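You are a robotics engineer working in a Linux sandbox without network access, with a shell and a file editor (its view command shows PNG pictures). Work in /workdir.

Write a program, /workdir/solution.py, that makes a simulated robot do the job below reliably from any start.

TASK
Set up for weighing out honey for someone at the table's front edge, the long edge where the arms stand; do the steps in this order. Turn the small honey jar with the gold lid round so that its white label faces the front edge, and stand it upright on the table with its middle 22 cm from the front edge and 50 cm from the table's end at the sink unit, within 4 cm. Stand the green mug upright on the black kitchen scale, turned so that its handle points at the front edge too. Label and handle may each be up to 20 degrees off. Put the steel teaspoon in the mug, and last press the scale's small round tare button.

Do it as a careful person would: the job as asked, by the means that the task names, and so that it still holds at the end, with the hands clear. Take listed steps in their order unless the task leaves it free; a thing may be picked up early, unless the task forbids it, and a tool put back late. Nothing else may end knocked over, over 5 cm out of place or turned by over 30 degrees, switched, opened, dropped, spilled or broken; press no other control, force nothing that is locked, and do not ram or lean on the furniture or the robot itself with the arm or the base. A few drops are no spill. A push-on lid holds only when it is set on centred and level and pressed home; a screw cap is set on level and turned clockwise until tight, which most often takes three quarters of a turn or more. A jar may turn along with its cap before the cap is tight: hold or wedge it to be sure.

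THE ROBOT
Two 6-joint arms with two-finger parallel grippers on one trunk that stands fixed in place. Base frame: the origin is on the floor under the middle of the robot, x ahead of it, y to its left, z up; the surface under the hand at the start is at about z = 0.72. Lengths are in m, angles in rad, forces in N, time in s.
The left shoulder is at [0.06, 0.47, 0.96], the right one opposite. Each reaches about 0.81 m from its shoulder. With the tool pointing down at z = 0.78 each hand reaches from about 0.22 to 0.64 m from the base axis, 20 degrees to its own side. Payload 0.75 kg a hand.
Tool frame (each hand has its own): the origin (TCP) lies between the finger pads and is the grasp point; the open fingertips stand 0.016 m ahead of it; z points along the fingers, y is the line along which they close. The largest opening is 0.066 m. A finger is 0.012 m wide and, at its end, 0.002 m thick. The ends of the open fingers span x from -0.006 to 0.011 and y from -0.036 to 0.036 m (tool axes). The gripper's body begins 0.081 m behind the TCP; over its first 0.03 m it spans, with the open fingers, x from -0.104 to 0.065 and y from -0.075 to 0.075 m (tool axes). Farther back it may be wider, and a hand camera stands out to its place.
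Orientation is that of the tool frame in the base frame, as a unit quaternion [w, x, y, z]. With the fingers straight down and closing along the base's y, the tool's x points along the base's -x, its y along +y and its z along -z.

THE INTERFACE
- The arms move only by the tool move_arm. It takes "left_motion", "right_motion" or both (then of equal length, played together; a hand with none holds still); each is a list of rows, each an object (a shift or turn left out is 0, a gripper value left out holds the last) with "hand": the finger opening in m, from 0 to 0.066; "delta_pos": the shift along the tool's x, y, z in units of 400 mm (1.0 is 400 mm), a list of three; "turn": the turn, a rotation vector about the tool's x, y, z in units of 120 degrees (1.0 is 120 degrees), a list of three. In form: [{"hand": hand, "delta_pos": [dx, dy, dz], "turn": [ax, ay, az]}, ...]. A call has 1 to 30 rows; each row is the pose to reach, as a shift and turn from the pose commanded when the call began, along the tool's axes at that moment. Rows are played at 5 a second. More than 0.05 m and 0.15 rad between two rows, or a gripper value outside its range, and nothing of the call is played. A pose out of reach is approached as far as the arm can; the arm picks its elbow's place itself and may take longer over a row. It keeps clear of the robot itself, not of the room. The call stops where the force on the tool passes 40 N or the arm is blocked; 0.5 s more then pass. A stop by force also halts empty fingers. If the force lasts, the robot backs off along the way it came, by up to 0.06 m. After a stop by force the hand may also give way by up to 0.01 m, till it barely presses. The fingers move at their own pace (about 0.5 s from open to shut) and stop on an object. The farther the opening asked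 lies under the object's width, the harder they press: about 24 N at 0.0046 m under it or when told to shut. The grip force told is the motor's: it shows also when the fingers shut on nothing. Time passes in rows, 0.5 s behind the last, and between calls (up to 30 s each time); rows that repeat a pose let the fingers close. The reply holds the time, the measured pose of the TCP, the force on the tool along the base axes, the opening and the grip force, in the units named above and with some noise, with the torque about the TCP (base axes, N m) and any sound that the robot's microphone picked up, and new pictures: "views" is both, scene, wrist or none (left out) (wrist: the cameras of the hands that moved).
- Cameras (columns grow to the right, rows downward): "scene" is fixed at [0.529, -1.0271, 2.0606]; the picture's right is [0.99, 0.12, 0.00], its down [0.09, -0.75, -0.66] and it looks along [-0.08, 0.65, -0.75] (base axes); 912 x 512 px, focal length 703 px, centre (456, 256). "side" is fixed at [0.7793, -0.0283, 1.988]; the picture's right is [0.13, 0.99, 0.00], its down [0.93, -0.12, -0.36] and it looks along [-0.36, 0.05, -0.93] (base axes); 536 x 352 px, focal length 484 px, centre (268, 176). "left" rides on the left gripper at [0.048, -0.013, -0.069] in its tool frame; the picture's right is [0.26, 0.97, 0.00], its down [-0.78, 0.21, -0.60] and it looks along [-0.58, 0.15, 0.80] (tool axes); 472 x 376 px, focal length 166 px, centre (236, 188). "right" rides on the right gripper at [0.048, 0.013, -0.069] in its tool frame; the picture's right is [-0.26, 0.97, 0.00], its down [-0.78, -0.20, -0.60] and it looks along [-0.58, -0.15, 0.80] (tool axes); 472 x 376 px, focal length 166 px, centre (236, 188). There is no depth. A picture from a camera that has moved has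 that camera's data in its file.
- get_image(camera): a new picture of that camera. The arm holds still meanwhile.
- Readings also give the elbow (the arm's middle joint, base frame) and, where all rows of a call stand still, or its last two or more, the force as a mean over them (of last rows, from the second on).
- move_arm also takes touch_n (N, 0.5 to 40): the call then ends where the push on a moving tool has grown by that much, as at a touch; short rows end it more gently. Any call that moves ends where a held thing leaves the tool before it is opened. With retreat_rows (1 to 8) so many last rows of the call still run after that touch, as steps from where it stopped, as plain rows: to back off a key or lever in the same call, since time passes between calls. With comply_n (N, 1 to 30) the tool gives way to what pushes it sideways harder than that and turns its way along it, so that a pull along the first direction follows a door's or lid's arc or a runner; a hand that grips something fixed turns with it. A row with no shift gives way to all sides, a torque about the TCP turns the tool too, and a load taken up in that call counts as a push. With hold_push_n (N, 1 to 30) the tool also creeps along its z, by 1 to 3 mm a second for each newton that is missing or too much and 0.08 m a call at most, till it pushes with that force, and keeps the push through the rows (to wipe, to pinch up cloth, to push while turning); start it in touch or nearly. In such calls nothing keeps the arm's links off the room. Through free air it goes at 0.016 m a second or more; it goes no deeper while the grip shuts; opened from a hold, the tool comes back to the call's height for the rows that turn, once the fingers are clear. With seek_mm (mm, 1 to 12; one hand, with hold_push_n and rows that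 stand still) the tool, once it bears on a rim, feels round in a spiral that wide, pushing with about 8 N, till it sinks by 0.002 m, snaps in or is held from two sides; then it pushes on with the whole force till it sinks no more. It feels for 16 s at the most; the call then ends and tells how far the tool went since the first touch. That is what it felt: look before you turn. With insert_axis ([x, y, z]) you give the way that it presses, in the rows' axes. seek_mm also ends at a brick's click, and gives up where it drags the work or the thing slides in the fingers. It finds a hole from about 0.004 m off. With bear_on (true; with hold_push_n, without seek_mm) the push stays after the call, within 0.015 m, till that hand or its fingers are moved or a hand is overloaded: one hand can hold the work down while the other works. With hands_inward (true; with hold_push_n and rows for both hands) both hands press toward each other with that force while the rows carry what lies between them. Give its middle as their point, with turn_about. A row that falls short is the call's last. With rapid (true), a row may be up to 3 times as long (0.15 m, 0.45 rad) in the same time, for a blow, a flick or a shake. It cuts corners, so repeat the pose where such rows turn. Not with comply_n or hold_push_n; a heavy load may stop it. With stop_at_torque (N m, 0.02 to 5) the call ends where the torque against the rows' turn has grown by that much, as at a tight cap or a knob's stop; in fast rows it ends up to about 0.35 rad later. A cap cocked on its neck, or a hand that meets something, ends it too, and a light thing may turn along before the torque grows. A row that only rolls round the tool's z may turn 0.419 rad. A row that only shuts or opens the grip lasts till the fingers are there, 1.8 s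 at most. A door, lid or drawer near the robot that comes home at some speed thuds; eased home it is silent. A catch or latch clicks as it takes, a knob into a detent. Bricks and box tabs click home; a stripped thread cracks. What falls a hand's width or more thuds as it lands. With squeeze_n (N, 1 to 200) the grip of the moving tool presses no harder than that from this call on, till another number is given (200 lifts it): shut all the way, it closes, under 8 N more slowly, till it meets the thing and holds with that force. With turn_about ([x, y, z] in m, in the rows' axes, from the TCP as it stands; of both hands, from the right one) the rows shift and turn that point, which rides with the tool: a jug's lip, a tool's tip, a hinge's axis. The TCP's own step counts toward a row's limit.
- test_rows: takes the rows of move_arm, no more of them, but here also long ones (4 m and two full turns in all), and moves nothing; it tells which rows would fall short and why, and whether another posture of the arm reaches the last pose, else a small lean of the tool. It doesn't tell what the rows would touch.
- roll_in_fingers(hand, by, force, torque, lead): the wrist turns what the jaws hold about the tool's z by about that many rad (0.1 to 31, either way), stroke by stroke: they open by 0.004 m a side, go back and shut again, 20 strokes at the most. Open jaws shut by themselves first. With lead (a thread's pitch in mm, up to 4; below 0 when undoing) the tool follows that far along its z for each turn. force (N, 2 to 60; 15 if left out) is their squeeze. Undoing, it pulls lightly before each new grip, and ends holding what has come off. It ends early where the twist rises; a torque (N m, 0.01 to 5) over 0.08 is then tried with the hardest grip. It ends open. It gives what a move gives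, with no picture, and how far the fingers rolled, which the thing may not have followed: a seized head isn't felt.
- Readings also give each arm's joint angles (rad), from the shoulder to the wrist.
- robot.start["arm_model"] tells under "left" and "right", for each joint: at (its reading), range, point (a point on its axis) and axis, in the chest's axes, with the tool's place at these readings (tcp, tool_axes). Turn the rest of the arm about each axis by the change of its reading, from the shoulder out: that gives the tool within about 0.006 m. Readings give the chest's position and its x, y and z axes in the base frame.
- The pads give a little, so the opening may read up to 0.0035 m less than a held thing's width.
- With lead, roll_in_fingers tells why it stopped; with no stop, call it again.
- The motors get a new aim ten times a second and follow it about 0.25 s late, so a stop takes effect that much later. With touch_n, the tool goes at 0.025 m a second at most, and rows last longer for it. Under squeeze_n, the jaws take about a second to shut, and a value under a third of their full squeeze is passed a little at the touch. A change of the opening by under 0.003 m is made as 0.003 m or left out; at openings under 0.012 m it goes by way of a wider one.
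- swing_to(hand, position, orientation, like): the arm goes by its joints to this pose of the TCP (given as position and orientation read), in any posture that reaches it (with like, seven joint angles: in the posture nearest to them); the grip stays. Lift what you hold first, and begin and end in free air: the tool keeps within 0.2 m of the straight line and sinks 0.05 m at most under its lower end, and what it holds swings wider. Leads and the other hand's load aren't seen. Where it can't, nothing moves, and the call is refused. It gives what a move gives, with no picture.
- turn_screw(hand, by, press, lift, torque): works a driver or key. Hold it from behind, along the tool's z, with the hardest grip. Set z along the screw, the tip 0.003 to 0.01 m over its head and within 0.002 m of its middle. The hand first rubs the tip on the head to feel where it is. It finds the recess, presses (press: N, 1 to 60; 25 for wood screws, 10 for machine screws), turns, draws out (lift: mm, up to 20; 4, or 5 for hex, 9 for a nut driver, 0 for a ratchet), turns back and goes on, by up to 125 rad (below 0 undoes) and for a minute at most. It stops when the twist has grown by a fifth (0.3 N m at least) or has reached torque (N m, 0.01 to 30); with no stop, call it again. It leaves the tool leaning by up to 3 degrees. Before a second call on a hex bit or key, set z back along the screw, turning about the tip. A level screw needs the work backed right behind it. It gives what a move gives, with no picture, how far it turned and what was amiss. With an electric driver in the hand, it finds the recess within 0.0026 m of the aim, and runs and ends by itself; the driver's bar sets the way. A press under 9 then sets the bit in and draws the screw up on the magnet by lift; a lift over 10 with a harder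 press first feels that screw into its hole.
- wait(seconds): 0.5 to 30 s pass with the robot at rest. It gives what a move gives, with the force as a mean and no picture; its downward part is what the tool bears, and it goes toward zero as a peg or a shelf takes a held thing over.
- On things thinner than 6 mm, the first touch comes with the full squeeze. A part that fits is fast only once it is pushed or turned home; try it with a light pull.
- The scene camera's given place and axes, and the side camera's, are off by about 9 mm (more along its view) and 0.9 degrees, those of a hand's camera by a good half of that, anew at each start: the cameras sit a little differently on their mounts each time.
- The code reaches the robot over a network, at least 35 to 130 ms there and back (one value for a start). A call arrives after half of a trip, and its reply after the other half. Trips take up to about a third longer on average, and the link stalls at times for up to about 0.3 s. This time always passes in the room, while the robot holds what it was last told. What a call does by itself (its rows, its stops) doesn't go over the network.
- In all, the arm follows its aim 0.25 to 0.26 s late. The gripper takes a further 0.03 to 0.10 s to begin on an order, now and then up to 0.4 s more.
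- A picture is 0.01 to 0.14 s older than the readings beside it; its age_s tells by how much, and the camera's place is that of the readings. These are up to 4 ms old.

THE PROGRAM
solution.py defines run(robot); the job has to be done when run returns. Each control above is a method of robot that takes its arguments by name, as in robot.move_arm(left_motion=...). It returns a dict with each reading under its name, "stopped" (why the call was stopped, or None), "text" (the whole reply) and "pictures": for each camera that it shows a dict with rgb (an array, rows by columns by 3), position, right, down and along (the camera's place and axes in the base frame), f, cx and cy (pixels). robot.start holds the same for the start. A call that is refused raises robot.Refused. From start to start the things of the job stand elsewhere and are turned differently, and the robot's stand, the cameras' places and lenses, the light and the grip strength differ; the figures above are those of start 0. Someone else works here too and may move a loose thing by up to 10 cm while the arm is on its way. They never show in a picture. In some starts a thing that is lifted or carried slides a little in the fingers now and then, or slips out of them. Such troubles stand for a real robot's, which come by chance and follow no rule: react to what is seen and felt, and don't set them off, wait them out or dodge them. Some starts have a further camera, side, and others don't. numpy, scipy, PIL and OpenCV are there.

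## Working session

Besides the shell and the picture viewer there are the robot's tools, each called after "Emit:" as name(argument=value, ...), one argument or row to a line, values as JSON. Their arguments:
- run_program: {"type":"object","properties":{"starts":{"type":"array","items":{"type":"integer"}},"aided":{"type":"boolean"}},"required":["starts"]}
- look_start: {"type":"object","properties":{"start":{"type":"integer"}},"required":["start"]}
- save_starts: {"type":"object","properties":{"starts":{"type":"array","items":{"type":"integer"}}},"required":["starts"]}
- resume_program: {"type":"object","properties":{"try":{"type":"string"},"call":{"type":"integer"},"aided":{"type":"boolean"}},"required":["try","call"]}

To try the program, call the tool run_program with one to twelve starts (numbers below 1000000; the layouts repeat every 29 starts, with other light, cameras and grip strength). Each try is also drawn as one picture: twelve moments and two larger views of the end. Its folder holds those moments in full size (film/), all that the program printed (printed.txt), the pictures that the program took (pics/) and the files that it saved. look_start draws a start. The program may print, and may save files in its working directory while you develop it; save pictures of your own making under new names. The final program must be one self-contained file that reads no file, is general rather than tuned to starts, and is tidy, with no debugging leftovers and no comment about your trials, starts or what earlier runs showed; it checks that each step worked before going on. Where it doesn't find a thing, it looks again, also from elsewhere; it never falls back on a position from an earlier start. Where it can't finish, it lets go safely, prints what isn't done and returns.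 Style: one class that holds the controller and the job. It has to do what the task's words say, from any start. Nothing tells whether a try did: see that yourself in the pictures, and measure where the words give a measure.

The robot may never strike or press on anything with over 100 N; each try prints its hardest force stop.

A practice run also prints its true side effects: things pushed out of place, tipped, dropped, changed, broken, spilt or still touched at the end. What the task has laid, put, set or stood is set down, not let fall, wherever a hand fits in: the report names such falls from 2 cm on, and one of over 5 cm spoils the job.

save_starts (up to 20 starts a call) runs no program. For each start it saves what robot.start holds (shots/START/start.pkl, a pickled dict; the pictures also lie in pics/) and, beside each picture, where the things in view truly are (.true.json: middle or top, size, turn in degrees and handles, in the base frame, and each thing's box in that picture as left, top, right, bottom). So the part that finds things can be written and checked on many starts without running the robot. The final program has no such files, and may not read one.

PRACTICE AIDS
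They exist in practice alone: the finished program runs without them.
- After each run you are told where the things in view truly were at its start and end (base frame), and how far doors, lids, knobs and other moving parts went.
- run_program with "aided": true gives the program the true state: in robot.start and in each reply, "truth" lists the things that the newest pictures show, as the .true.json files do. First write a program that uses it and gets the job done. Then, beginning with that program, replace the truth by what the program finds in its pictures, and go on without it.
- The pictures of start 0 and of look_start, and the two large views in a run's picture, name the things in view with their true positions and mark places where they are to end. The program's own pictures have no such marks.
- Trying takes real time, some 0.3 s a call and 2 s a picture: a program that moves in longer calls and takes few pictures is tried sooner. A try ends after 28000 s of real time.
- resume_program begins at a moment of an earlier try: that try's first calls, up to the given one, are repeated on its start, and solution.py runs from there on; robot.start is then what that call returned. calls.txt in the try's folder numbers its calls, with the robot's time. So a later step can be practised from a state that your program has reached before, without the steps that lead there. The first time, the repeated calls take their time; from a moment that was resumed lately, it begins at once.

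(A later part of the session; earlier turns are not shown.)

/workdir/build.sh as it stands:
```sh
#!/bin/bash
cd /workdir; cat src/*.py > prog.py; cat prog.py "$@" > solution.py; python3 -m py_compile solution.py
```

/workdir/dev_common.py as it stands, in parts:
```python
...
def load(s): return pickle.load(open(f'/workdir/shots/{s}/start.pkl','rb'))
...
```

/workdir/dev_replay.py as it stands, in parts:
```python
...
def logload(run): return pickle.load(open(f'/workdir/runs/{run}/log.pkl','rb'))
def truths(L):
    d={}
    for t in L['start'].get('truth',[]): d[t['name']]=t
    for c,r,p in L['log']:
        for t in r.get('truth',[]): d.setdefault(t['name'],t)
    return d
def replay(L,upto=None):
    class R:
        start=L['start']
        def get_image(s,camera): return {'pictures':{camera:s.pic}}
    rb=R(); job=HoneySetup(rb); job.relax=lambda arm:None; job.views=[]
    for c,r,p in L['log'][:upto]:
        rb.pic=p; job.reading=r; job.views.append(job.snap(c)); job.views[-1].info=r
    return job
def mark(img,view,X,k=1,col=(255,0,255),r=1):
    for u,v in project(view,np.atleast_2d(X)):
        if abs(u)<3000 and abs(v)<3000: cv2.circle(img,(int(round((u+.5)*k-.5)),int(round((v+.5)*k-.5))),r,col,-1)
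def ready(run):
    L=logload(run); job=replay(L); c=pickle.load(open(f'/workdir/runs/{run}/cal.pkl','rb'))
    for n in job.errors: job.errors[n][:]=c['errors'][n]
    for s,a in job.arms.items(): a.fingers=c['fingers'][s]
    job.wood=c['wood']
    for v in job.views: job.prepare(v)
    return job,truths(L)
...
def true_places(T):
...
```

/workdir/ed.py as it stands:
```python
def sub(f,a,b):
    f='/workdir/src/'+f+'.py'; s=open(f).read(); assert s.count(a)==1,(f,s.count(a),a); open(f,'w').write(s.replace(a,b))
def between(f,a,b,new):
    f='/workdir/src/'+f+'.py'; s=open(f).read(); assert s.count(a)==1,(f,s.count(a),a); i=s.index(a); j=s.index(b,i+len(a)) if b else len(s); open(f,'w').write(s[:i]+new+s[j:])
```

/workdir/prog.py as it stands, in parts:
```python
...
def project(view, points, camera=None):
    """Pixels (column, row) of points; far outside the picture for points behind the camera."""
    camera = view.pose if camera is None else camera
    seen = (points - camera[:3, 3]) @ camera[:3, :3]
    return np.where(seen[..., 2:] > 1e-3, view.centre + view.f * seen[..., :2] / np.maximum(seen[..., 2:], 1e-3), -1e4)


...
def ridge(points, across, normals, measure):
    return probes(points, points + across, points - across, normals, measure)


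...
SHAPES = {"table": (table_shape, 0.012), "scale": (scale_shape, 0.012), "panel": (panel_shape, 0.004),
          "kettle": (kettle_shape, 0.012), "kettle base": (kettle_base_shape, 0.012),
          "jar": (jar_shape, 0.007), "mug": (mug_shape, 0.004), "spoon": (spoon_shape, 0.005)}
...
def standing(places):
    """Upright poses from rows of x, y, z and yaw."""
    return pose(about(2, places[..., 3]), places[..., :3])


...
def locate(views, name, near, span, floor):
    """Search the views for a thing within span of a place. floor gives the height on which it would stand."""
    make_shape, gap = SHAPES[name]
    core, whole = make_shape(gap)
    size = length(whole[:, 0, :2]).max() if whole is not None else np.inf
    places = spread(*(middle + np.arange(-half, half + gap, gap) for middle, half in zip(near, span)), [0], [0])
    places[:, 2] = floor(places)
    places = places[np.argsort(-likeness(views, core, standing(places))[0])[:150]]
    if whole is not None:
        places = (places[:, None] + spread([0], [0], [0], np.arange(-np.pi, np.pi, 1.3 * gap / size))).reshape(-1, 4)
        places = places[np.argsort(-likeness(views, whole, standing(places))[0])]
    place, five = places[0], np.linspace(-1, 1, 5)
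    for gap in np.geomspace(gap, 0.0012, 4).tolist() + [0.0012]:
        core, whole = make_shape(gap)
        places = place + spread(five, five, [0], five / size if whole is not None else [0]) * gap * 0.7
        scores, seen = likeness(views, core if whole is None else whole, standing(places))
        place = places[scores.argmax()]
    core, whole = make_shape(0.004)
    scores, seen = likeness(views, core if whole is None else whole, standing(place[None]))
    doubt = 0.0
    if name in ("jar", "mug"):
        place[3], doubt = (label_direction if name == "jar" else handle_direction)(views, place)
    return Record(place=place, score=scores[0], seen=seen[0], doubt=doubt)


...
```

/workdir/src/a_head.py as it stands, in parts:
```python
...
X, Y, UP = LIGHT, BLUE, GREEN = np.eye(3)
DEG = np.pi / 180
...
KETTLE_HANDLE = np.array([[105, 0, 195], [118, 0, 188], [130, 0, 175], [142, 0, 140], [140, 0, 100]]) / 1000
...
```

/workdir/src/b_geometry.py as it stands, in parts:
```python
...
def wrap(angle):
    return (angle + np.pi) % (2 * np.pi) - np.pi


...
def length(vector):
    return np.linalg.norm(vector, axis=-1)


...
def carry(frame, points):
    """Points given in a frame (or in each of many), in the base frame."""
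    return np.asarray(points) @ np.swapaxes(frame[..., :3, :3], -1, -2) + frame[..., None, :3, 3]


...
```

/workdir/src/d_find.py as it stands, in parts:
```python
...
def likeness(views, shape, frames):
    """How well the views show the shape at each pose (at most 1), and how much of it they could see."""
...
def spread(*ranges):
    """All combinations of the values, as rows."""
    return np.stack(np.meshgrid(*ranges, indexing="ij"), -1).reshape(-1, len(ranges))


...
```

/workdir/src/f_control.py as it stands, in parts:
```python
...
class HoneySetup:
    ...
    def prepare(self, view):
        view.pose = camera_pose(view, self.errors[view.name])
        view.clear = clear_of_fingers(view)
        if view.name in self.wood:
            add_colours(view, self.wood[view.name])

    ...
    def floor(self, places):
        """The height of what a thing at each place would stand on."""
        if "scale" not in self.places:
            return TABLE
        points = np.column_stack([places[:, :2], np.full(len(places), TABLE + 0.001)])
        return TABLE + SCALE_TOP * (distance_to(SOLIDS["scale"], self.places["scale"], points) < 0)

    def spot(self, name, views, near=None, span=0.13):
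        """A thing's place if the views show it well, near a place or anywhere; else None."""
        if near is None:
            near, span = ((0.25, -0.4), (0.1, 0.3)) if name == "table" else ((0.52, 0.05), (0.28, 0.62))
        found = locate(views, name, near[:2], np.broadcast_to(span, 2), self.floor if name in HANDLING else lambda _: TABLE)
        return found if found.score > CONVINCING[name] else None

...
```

View /workdir/v/a.png

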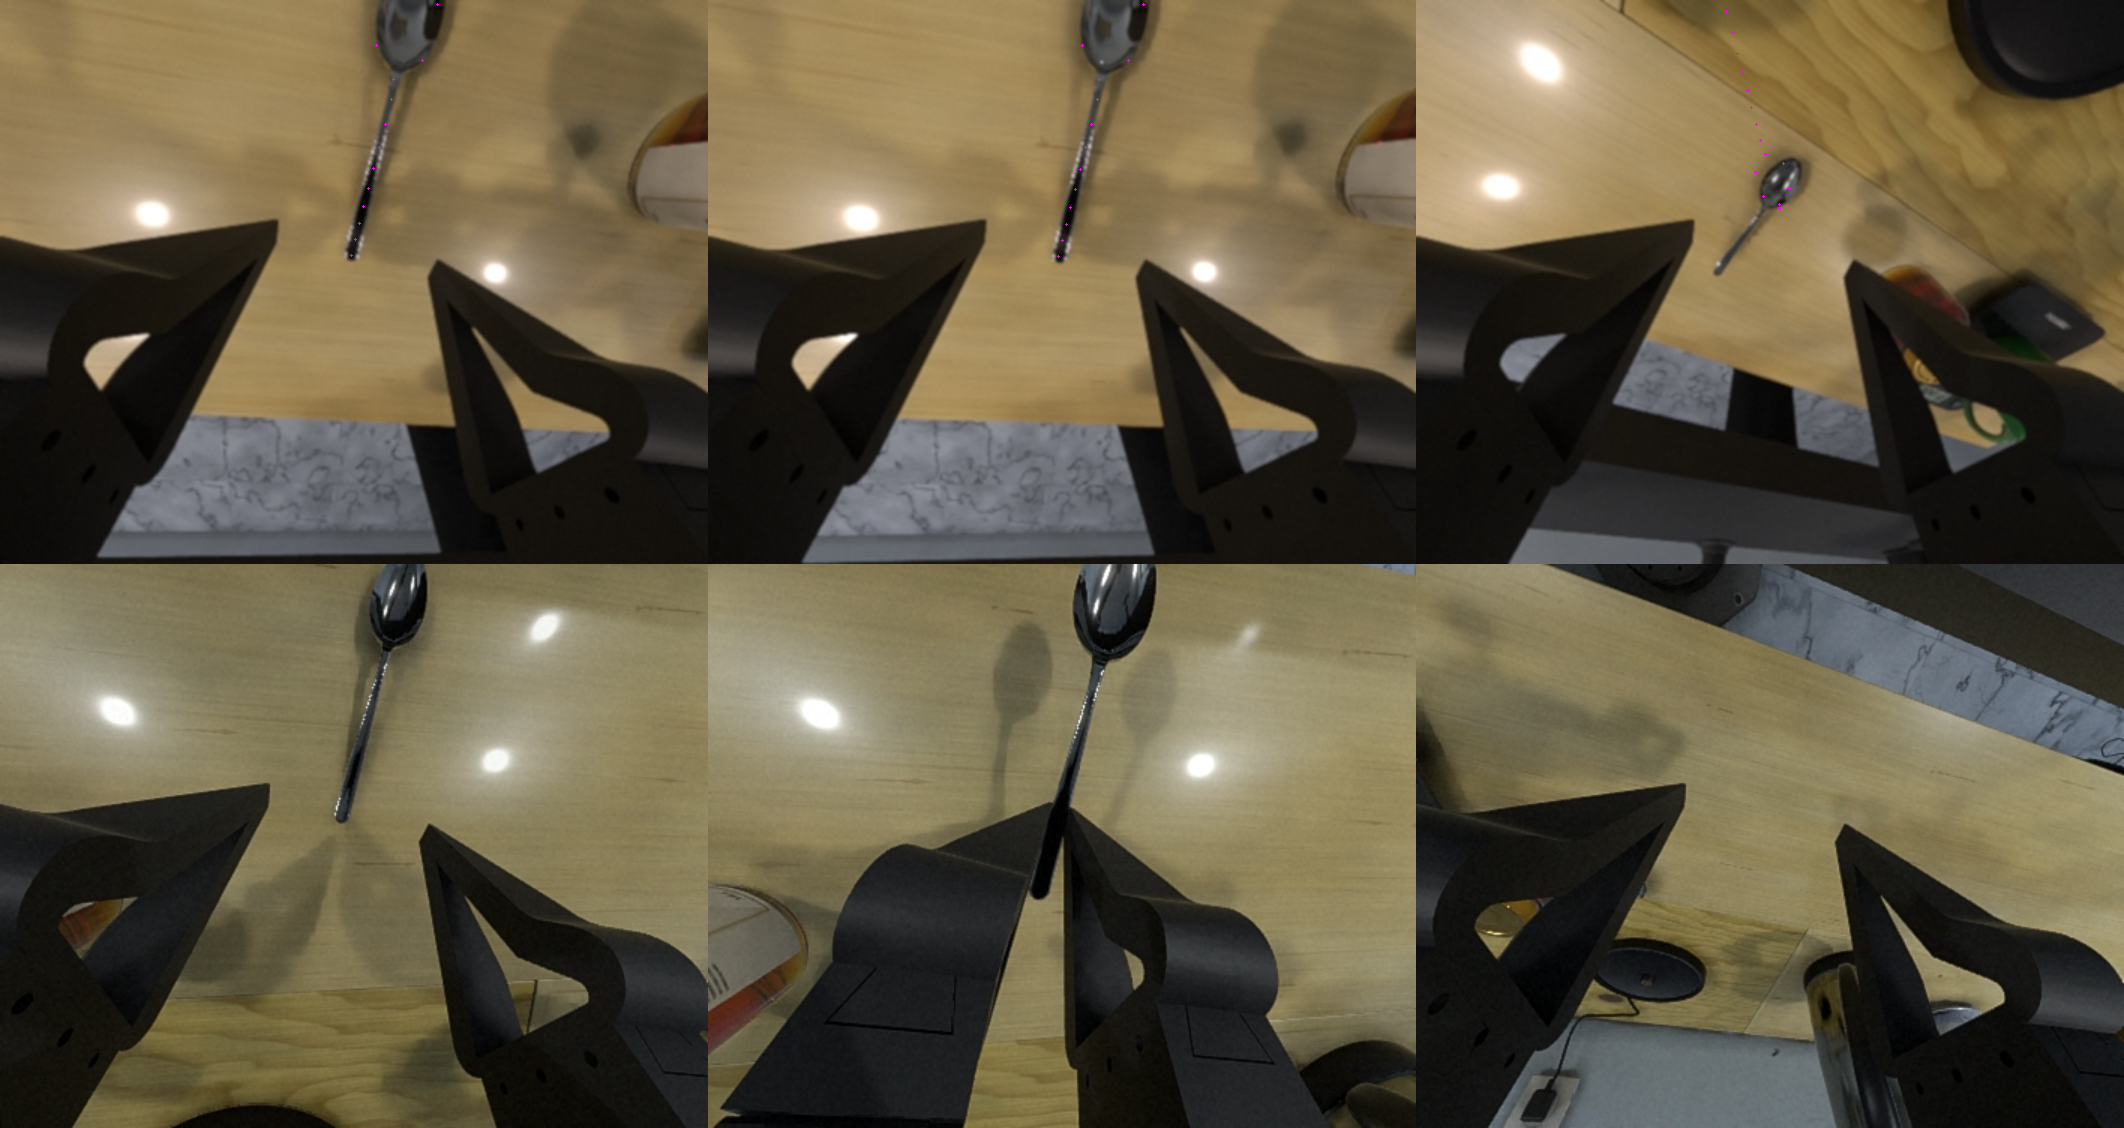

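```bash
cd /workdir && cat > t19.py <<'E'
from dev_replay import *
import sys
rows=[]
for run in ('013_start0','010_start4'):
    job,T=ready(run)
    n=len(job.views)
    for i in range(n-8,n): print(run,i,job.views[i].name,job.views[i].info['stack'][-1][:30])
    ims=[np.uint8(job.views[i].rgb) for i in range(n-8,n)]
    rows+= [np.hstack(ims[:4]),np.hstack(ims[4:])]
cv2.imwrite('v/a.png',np.vstack(rows)[...,::-1])
E
python3 t19.py
```

```text
013_start0 26 left insert <spoon left tilt 0 yaw 
013_start0 27 left insert <spoon left tilt 0 yaw 
013_start0 28 left insert <spoon left tilt 0 yaw 
013_start0 29 right put spoon
013_start0 30 right put spoon
013_start0 31 right put spoon
013_start0 32 right press_tare 
013_start0 33 right press_tare 
010_start4 26 left insert <spoon left tilt -28 ya
010_start4 27 left insert <spoon left tilt -28 ya
010_start4 28 left insert <spoon left tilt -28 ya
010_start4 29 right put spoon
010_start4 30 right put spoon
010_start4 31 right put spoon
010_start4 32 right press_tare 
010_start4 33 right press_tare 
```

View /workdir/v/a.png

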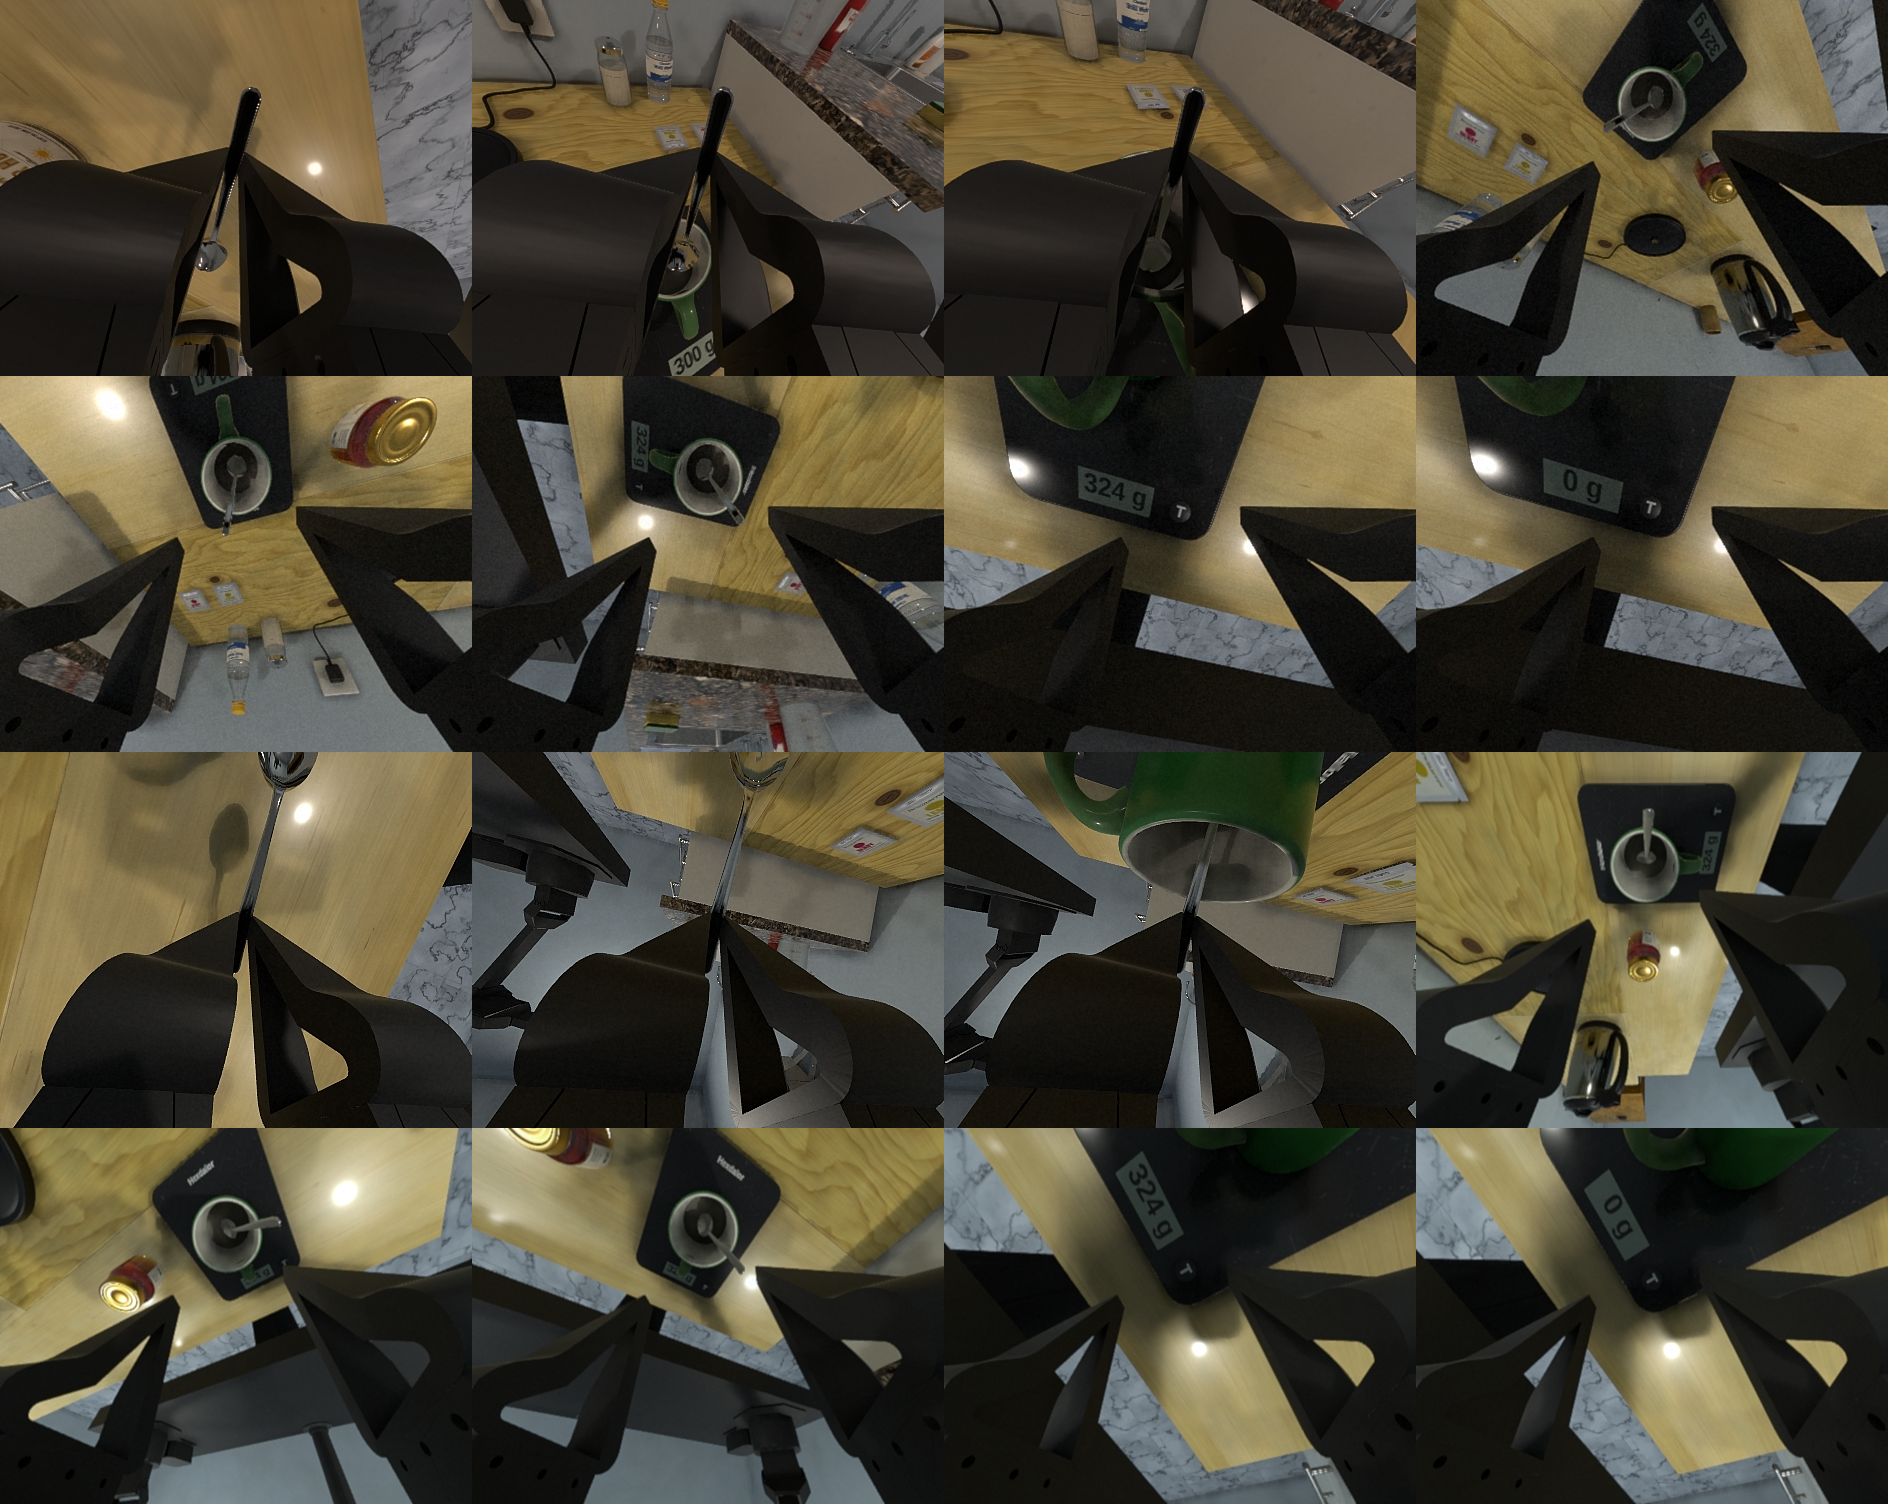

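```bash
cd /workdir
cat > t20.py <<'E'
# regression of the survey detectors
from dev_replay import *
import sys
runs=sys.argv[1:] or sorted(os.path.basename(os.path.dirname(p)) for p in glob.glob('runs/*/cal.pkl'))
for run in runs:
    L=logload(run); n=14+len(L['start']['pictures'])-2
    if len(L['log'])<n: continue
    job=replay(L,n); c=pickle.load(open(f'runs/{run}/cal.pkl','rb'))
    for k in job.errors: job.errors[k][:]=c['errors'][k]
    for s,a in job.arms.items(): a.fingers=c['fingers'][s]
    job.wood=c['wood']
    for v in job.views: job.prepare(v)
    P=true_places(truths(L)); out=run
    for name in SHAPES:
        if name not in P or name=='panel': continue
        f=job.spot(name,job.views)
        if f is None: out+=' | %s NONE'%name; continue
        job.places[name]=f.place; d=f.place-P[name]
        out+=' | %s %.2f %2.0f %3.0f'%(name[:6],f.score,length(d[:2])*1e3,wrap(d[3])/DEG)
    print(out,flush=True)
E
time python3 t20.py
```

```text
006_start0 | table 0.46  7   0 | scale 0.79  5   0 | kettle 0.49 15   4 | kettle 0.48 11   0 | jar 0.50  7  -1 | mug 0.47  3   0 | spoon 0.55  9  -0
006_start3 | table 0.59  5  -0 | scale 0.78  9  -0 | kettle 0.47 17  -3 | kettle 0.43 10   0 | jar 0.53 10  -5 | mug 0.49  6   1 | spoon 0.65 10  -0
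006_start4 | table 0.59  3  -0 | scale 0.79  3   0 | kettle 0.48  8   5 | kettle 0.35  4   0 | jar 0.46  3   1 | mug 0.55  5   1 | spoon 0.66  1   0
006_start6 | table 0.53  5   0 | scale 0.79  5  -0 | kettle 0.53  8   5 | kettle 0.43  8   0 | jar 0.45  2  -5 | mug 0.41  4   0 | spoon 0.72  1   0
006_start8 | table 0.53  4   0 | scale 0.80  1  -0 | kettle 0.50 12   4 | kettle 0.44  7   0 | jar 0.53  1   4 | mug 0.44  3   0 | spoon 0.55  2   1
006_start9 | table 0.49  8   1 | scale 0.76  6   0 | kettle 0.52  7 -115 | kettle 0.43  1   0 | jar 0.52  5   2 | mug 0.49  5   1 | spoon 0.53  3  -1
007_start11 | table 0.43  3   0 | scale 0.78  2   1 | kettle 0.46 13   1 | kettle 0.44  3   0 | jar 0.50  3  -1 | mug 0.48  3   0 | spoon 0.62  2   1
008_start0 | table 0.46  2   0 | scale 0.78  4  -0 | kettle 0.47 16   5 | kettle 0.45 12   0 | jar 0.51  6  -1 | mug 0.41  3   0 | spoon 0.55  8  -0
008_start4 | table 0.58  3  -0 | scale 0.77  2  -1 | kettle 0.49  8   4 | kettle 0.36  4   0 | jar 0.44  3   1 | mug 0.48  5   0 | spoon 0.66  1   0
010_start0 | table 0.48  5   0 | scale 0.79  5   0 | kettle 0.50  7  -4 | kettle 0.48 10   0 | jar 0.50  6  -1 | mug 0.42  4   0 | spoon 0.55  8  -0
010_start4 | table 0.59  5  -0 | scale 0.78  2  -0 | kettle 0.48  8   5 | kettle 0.36  4   0 | jar 0.45  3   1 | mug 0.48  5   1 | spoon 0.66  0  -0
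013_start0 | table 0.48  3   0 | scale 0.77  6  -0 | kettle 0.50 17   4 | kettle 0.46 11   0 | jar 0.54  6  -1 | mug 0.44  4   1 | spoon 0.54 11   1
013_start3 | table 0.56  6  -0 | scale 0.79  9  -1 | kettle 0.45 16  -2 | kettle 0.45 10   0 | jar 0.50 10  -5 | mug 0.51  6   1 | spoon 0.65 10  -0
013_start8 | table 0.55  3   0 | scale 0.77  2  -1 | kettle 0.51 13   3 | kettle 0.46  3   0 | jar 0.53  1   0 | mug 0.49  4   0 | spoon 0.55  1   1
real	1m19.315s
user	2m4.946s
sys	0m0.512s
```

```bash
cd /workdir && cat > t19.py <<'E'
from dev_replay import *
job,T=ready('006_start9'); P=true_places(T)
f=job.spot('kettle',job.views); print(f.place,P['kettle'])
ims=[]
for v in job.views:
    u=project(v,P['kettle'][:3]+.15*UP)
    if 0<u[0]<v.rgb.shape[1] and 0<u[1]<v.rgb.shape[0]:
        im=np.uint8(v.rgb).copy(); mark(im,v,carry(standing(f.place),KETTLE_HANDLE)); mark(im,v,carry(standing(P['kettle']),KETTLE_HANDLE),col=(0,255,255))
        im=cv2.copyMakeBorder(im,120,120,120,120,cv2.BORDER_CONSTANT); x,y=np.int32(u)+120
        ims.append(cv2.resize(im[y-120:y+120,x-120:x+120],None,fx=1.3,fy=1.3))
while len(ims)%4: ims.append(ims[0]*0)
cv2.imwrite('v/a.png',np.vstack([np.hstack(ims[i:i+4]) for i in range(0,len(ims),4)])[...,::-1])
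E
python3 t19.py
```

```text
[0.653 0.613 0.72  1.75 ] [ 0.659  0.609  0.72  -2.531]
```

View /workdir/v/a.png

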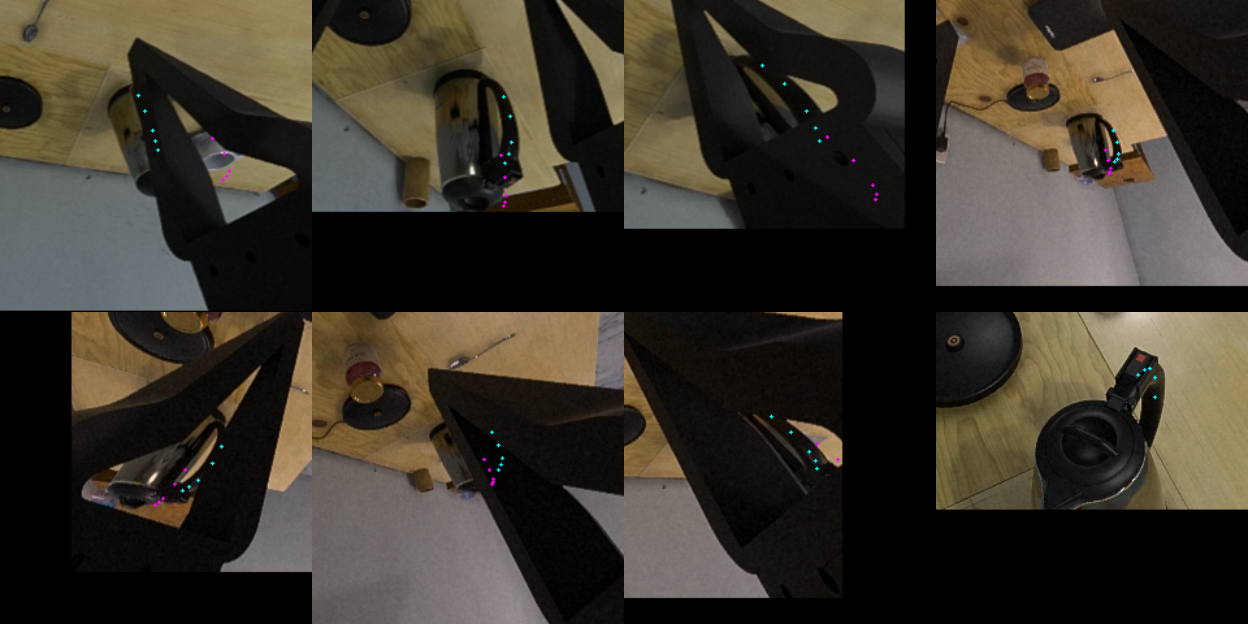

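```bash
cd /workdir && cat ed.py && cat > e1.py <<'E'
from ed import *
between('d_find','def locate(','def best_direction(','''def ranked(views, shape, places):
    """The places, with the one first for which the views give the most evidence."""
    scores, seen = likeness(views, shape, standing(places))
    return places[np.argsort(-scores * np.sqrt(seen + 0.05))]


def locate(views, name, near, span, floor):
    """Search the views for a thing within span of a place. floor gives the height on which it would stand."""
    make_shape, gap = SHAPES[name]
    core, whole = make_shape(gap)
    size = length(whole[:, 0, :2]).max() if whole is not None else np.inf
    places = spread(*(middle + np.arange(-half, half + gap, gap) for middle, half in zip(near, span)), [0], [0])
    places[:, 2] = floor(places)
    places = ranked(views, core, places)[:150]
    if whole is not None:
        turns = spread([0], [0], [0], np.arange(-np.pi, np.pi, 1.3 * gap / size))
        places = ranked(views, whole, (places[:, None] + turns).reshape(-1, 4))
    place, five = places[0], np.linspace(-1, 1, 5)
    for gap in np.geomspace(gap, 0.0012, 4).tolist() + [0.0012]:
        core, whole = make_shape(gap)
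        places = place + spread(five, five, [0], five / size if whole is not None else [0]) * gap * 0.7
        place = places[likeness(views, core if whole is None else whole, standing(places))[0].argmax()]
    core, whole = make_shape(0.004)
    scores, seen = likeness(views, core if whole is None else whole, standing(place[None]))
    doubt = 0.0
    if name in ("jar", "mug"):
        place[3], doubt = (label_direction if name == "jar" else handle_direction)(views, place)
    return Record(place=place, score=scores[0], seen=seen[0], doubt=doubt)


''')
E
python3 e1.py; ./build.sh devrun.py; grep -c "def best_direction" src/d_find.py; python3 t20.py
```

```text
def sub(f,a,b):
    f='/workdir/src/'+f+'.py'; s=open(f).read(); assert s.count(a)==1,(f,s.count(a),a); open(f,'w').write(s.replace(a,b))
def between(f,a,b,new):
    f='/workdir/src/'+f+'.py'; s=open(f).read(); assert s.count(a)==1,(f,s.count(a),a); i=s.index(a); j=s.index(b,i+len(a)) if b else len(s); open(f,'w').write(s[:i]+new+s[j:])
1
006_start0 | table 0.46  7   0 | scale 0.79  5   0 | kettle 0.50  9  -2 | kettle 0.48 11   0 | jar 0.50  7  -1 | mug 0.47  3   0 | spoon 0.55  9  -0
006_start3 | table 0.59  5  -0 | scale 0.78  9  -0 | kettle 0.47 17  -3 | kettle 0.43 10   0 | jar 0.52 10  -5 | mug 0.49  6   1 | spoon 0.65 10  -0
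006_start4 | table 0.59  3  -0 | scale 0.79  3   0 | kettle NONE | kettle 0.35  4   0 | jar 0.46  3   1 | mug 0.55  5   1 | spoon 0.66  1   0
006_start6 | table 0.53  6   0 | scale 0.79  5  -0 | kettle 0.53  8   5 | kettle 0.43  8   0 | jar 0.45  2  -5 | mug 0.41  4   0 | spoon 0.72  1   0
006_start8 | table 0.53  4   0 | scale 0.80  1  -0 | kettle 0.50 12   4 | kettle 0.44  7   0 | jar 0.53  1   4 | mug 0.44  3   0 | spoon 0.55  2   1
006_start9 | table 0.49  8   1 | scale 0.76  6   0 | kettle 0.47 10  15 | kettle 0.43  1   0 | jar 0.52  5   2 | mug 0.49  5   1 | spoon 0.53  3  -1
007_start11 | table 0.43  3   0 | scale 0.78  2   1 | kettle 0.46 13   1 | kettle 0.44  3   0 | jar 0.50  3  -1 | mug 0.48  3   0 | spoon 0.61  3   1
008_start0 | table 0.46  2   0 | scale 0.78  4  -0 | kettle 0.49  8  -2 | kettle 0.45 12   0 | jar 0.51  6  -1 | mug 0.41  3   0 | spoon 0.55  8  -0
008_start4 | table 0.58  3  -0 | scale 0.77  2  -1 | kettle NONE | kettle 0.36  4   0 | jar 0.44  3   1 | mug 0.48  5   0 | spoon 0.66  1   0
010_start0 | table 0.47  6   0 | scale 0.79  5   0 | kettle 0.50  7  -4 | kettle 0.48 10   0 | jar 0.50  6  -1 | mug 0.42  4   0 | spoon 0.55  8  -0
010_start4 | table 0.59  5  -0 | scale 0.78  2  -0 | kettle NONE | kettle 0.36  4   0 | jar 0.45  3   1 | mug 0.48  5   1 | spoon 0.66  0  -0
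013_start0 | table 0.45  4   1 | scale 0.77  6  -0 | kettle 0.50 17   4 | kettle 0.46 11   0 | jar 0.54  6  -1 | mug 0.44  4   1 | spoon 0.54 11   1
013_start3 | table 0.56  6  -0 | scale 0.79  9  -1 | kettle 0.45 16  -2 | kettle 0.45 10   0 | jar 0.50 10  -5 | mug 0.51  6   1 | spoon 0.65 10  -0
013_start8 | table 0.55  3  -0 | scale 0.77  2  -1 | kettle NONE | kettle 0.46  3   0 | jar 0.53  1   0 | mug 0.49  4   0 | spoon 0.55  1   1
```

```bash
cd /workdir && cat > e1.py <<'E'
from ed import *
between('d_find','def ranked(','def locate(','')
between('d_find','    places = ranked(views, core, places)[:150]','    for gap in np.geomspace','''    places = places[np.argsort(-likeness(views, core, standing(places))[0])[:150]]
    if whole is not None:
        places = (places[:, None] + spread([0], [0], [0], np.arange(-np.pi, np.pi, 1.3 * gap / size))).reshape(-1, 4)
        scores, seen = np.reshape(likeness(views, whole, standing(places)), (2, min(len(places), 150), -1))
        places = places[np.argsort(-scores * seen / (seen.max(1, keepdims=True) + 1e-6), axis=None)]
    place, five = places[0], np.linspace(-1, 1, 5)
''')
sub('d_find','''        places = (places[:, None] + spread([0], [0], [0], np.arange(-np.pi, np.pi, 1.3 * gap / size))).reshape(-1, 4)
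        scores, seen = np.reshape(likeness(views, whole, standing(places)), (2, min(len(places), 150), -1))
''','''        turns = spread([0], [0], [0], np.arange(-np.pi, np.pi, 1.3 * gap / size))
        places = (places[:, None] + turns).reshape(-1, 4)
        scores, seen = np.reshape(likeness(views, whole, standing(places)), (2, -1, len(turns)))
''')
E
python3 e1.py; ./build.sh devrun.py; python3 t20.py
cat > t21.py <<'E'
# hover checks
from dev_replay import *
import sys
runs=sys.argv[1:] or sorted(os.path.basename(os.path.dirname(p)) for p in glob.glob('runs/01*/cal.pkl'))
for run in runs:
    job,T=ready(run)
    for i,v in enumerate(job.views):
        st=v.info.get('stack',[''])
        if st and st[-1].startswith('take'):
            name=st[-1].split()[1][1:]; job.places=v.info['places']; pl=job.places[name]
            f=locate([v],name,pl[:2],(.03,.03),job.floor); print(run,i,name,'%.2f seen %.2f'%(f.score,f.seen),((f.place-pl)[:2]*1e3).round(),round(wrap(f.place[3]-pl[3])/DEG))
E
python3 t21.py
```

```text
006_start0 | table 0.46  7   0 | scale 0.79  5   0 | kettle 0.49 13   2 | kettle 0.48 11   0 | jar 0.50  7  -1 | mug 0.47  3   0 | spoon 0.55  9  -0
006_start3 | table 0.59  5  -0 | scale 0.78  9  -0 | kettle 0.47 17  -3 | kettle 0.43 10   0 | jar 0.53 10  -5 | mug 0.49  6   1 | spoon 0.65 10  -0
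006_start4 | table 0.59  4  -0 | scale 0.79  3   0 | kettle 0.35 17  30 | kettle 0.35  4   0 | jar 0.46  3   1 | mug 0.55  5   1 | spoon 0.66  1   0
006_start6 | table 0.53  6   0 | scale 0.79  5  -0 | kettle 0.53  8   5 | kettle 0.43  8   0 | jar 0.45  2  -5 | mug 0.41  4   0 | spoon 0.72  1   0
006_start8 | table 0.53  4   0 | scale 0.80  1  -0 | kettle 0.50 12   4 | kettle 0.44  7   0 | jar 0.53  1   4 | mug 0.44  3   0 | spoon 0.55  2   1
006_start9 | table 0.49  8   1 | scale 0.76  6   0 | kettle 0.47 10  15 | kettle 0.43  1   0 | jar 0.52  5   2 | mug 0.49  5   1 | spoon 0.53  3  -1
007_start11 | table 0.43  3   0 | scale 0.78  2   1 | kettle 0.43 11   6 | kettle 0.44  3   0 | jar 0.50  3  -1 | mug 0.48  3   0 | spoon 0.62  2   1
008_start0 | table 0.46  2   0 | scale 0.78  4  -0 | kettle 0.47 16   5 | kettle 0.45 12   0 | jar 0.51  6  -1 | mug 0.41  3   0 | spoon 0.55  8  -0
008_start4 | table 0.58  3  -0 | scale 0.77  2  -1 | kettle 0.48  9  -2 | kettle 0.36  4   0 | jar 0.44  3   1 | mug 0.48  5   0 | spoon 0.66  1   0
010_start0 | table 0.48  5   0 | scale 0.79  5   0 | kettle 0.49 16   4 | kettle 0.48 10   0 | jar 0.50  6  -1 | mug 0.42  4   0 | spoon 0.55  8  -0
010_start4 | table 0.59  4  -0 | scale 0.78  2  -0 | kettle 0.48 10  -2 | kettle 0.36  4   0 | jar 0.45  3   1 | mug 0.48  5   1 | spoon 0.66  0  -0
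013_start0 | table 0.48  3   0 | scale 0.77  6  -0 | kettle 0.50 17   4 | kettle 0.46 11   0 | jar 0.54  6  -1 | mug 0.44  4   1 | spoon 0.54 11   1
013_start3 | table 0.56  6  -0 | scale 0.79  9  -1 | kettle 0.45 16  -2 | kettle 0.45 10   0 | jar 0.50 10  -5 | mug 0.51  6   1 | spoon 0.65 10  -0
013_start8 | table 0.55  3  -0 | scale 0.77  2  -1 | kettle 0.50 10  -2 | kettle 0.46  3   0 | jar 0.53  1   0 | mug 0.49  4   0 | spoon 0.55  1   1
010_start0 16 jar 0.45 seen 0.37 [ 2. -1.] 4
010_start0 19 jar 0.44 seen 0.37 [ 1. -1.] -3
010_start0 22 jar 0.41 seen 0.35 [ 0. -1.] -3
010_start0 25 jar 0.37 seen 0.36 [ 0. -0.] -67
010_start0 28 jar 0.43 seen 0.36 [-0.  0.] 1
010_start0 31 jar 0.40 seen 0.36 [-0. -0.] 0
010_start4 16 jar 0.43 seen 0.31 [-0. -1.] -83
010_start4 19 mug 0.48 seen 0.56 [ 1. -0.] -2
010_start4 22 spoon 0.70 seen 0.79 [ 1. -3.] -1
010_start4 25 spoon 0.71 seen 0.74 [ 4. -3.] 2
013_start0 16 jar 0.45 seen 0.37 [ 1. -1.] 1
013_start0 19 mug 0.46 seen 0.56 [-1. -0.] -1
013_start0 22 spoon 0.04 seen 0.53 [ 7. -2.] 6
013_start0 25 spoon 0.67 seen 1.00 [ 2. -0.] -4
013_start3 16 jar 0.49 seen 0.41 [2. 1.] 3
013_start3 19 jar 0.50 seen 0.34 [ 1. -1.] -7
013_start3 22 mug 0.51 seen 0.62 [ 1. -1.] 0
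013_start3 25 spoon 0.69 seen 0.74 [2. 1.] 1
013_start3 28 spoon 0.63 seen 0.74 [-1.  1.] 1
013_start3 31 spoon 0.68 seen 0.74 [1. 1.] 1
013_start3 34 spoon 0.74 seen 0.74 [-0.  1.] 0
013_start3 37 spoon 0.67 seen 0.74 [0. 1.] 1
013_start3 40 spoon 0.73 seen 0.79 [-3.  0.] -1
013_start8 16 jar 0.57 seen 0.41 [ 1. -0.] 2
013_start8 19 jar 0.57 seen 0.32 [-2. -3.] 28
013_start8 22 mug 0.39 seen 0.56 [-0.  0.] 1
013_start8 25 spoon 0.68 seen 0.79 [-4.  0.] 0
```

```bash
cd /workdir && cat > t19.py <<'E'
from dev_replay import *
import prog
ims=[]
for run in ('013_start0','010_start4'):
    job,T=ready(run); views=job.views[29:32]; pl=job.views[29].info['places']['mug']
    job.places=job.views[29].info['places']
    f=job.spot('mug',views,pl); print('mug',f.place-pl,f.score,f.seen,f.doubt/DEG); pl=f.place
    print([t for t in job.views[29].info['truth'] if t['name'] in ('teaspoon','mug')])
    res=[]
    for lean in range(20,50,5):
      for r in (.028,.032,.036):
        s=np.linspace(0.004,.028,6)[:,None]; pts=np.array([r,0,.097])+s*np.array([np.sin(lean*DEG),0,np.cos(lean*DEG)])
        sh=ridge(pts,.008*Y,UP,LIGHT+2*BLUE-GREEN)
        P=pl+spread([0],[0],[0],np.arange(0,360,2)*DEG); sc,seen=likeness(views,sh,standing(P))
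        res.append((sc.max(),lean,r,P[sc.argmax()],pts,np.sort(sc)[-25]))
    res.sort(key=lambda x:-x[0]); print([(round(a[0],2),a[1],a[2],round(a[5],2)) for a in res[:6]])
    for v in views:
        k=4; im=cv2.resize(np.uint8(v.rgb),None,fx=k,fy=k); mark(im,v,carry(standing(res[0][3]),res[0][4]),k,r=2)
        x,y=np.int32(project(v,pl[:3]+.095*UP)*k); im=cv2.copyMakeBorder(im,260,260,260,260,0); ims.append(im[y:y+520,x:x+520])
cv2.imwrite('v/a.png',np.vstack([np.hstack(ims[:3]),np.hstack(ims[3:])])[...,::-1])
E
python3 t19.py
```

```text
mug [ 0.001 -0.     0.    -0.035] 0.7223170165324491 1.6328683495521545 4.999999999999995
[{'name': 'mug', 'centre': [0.402, -0.05, 0.785], 'size': [0.116, 0.078, 0.095], 'yaw': 176.0, 'tilt': 0, 'foot_top_z': [0.738, 0.833], 'handles': [[0.349, -0.047, 0.793]]}, {'name': 'teaspoon', 'centre': [0.435, -0.06, 0.806], 'size': [0.14, 0.029, 0.014], 'yaw': 152.0, 'tilt': 62, 'foot_top_z': [0.74, 0.872], 'handles': [[0.443, -0.064, 0.823]]}]
[(np.float64(0.27), 30, 0.036, np.float64(0.02)), (np.float64(0.26), 25, 0.036, np.float64(0.02)), (np.float64(0.26), 35, 0.036, np.float64(0.0)), (np.float64(0.26), 20, 0.036, np.float64(0.03)), (np.float64(0.24), 40, 0.036, np.float64(-0.0)), (np.float64(0.22), 20, 0.028, np.float64(-0.07))]
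mug [-0.    -0.     0.    -0.035] 0.7317764799462247 1.6737780570983887 6.999999999999997
[{'name': 'mug', 'centre': [0.4, -0.049, 0.785], 'size': [0.116, 0.078, 0.095], 'yaw': 179.0, 'tilt': 0, 'foot_top_z': [0.738, 0.833], 'handles': [[0.346, -0.048, 0.793]]}, {'name': 'teaspoon', 'centre': [0.415, -0.07, 0.808], 'size': [0.14, 0.029, 0.014], 'yaw': 85.0, 'tilt': 67, 'foot_top_z': [0.741, 0.875], 'handles': [[0.414, -0.078, 0.826]]}]
[(np.float64(0.52), 30, 0.036, np.float64(0.02)), (np.float64(0.5), 20, 0.036, np.float64(0.05)), (np.float64(0.5), 25, 0.036, np.float64(0.03)), (np.float64(0.48), 35, 0.036, np.float64(0.01)), (np.float64(0.47), 40, 0.036, np.float64(0.01)), (np.float64(0.41), 45, 0.036, np.float64(0.02))]
```

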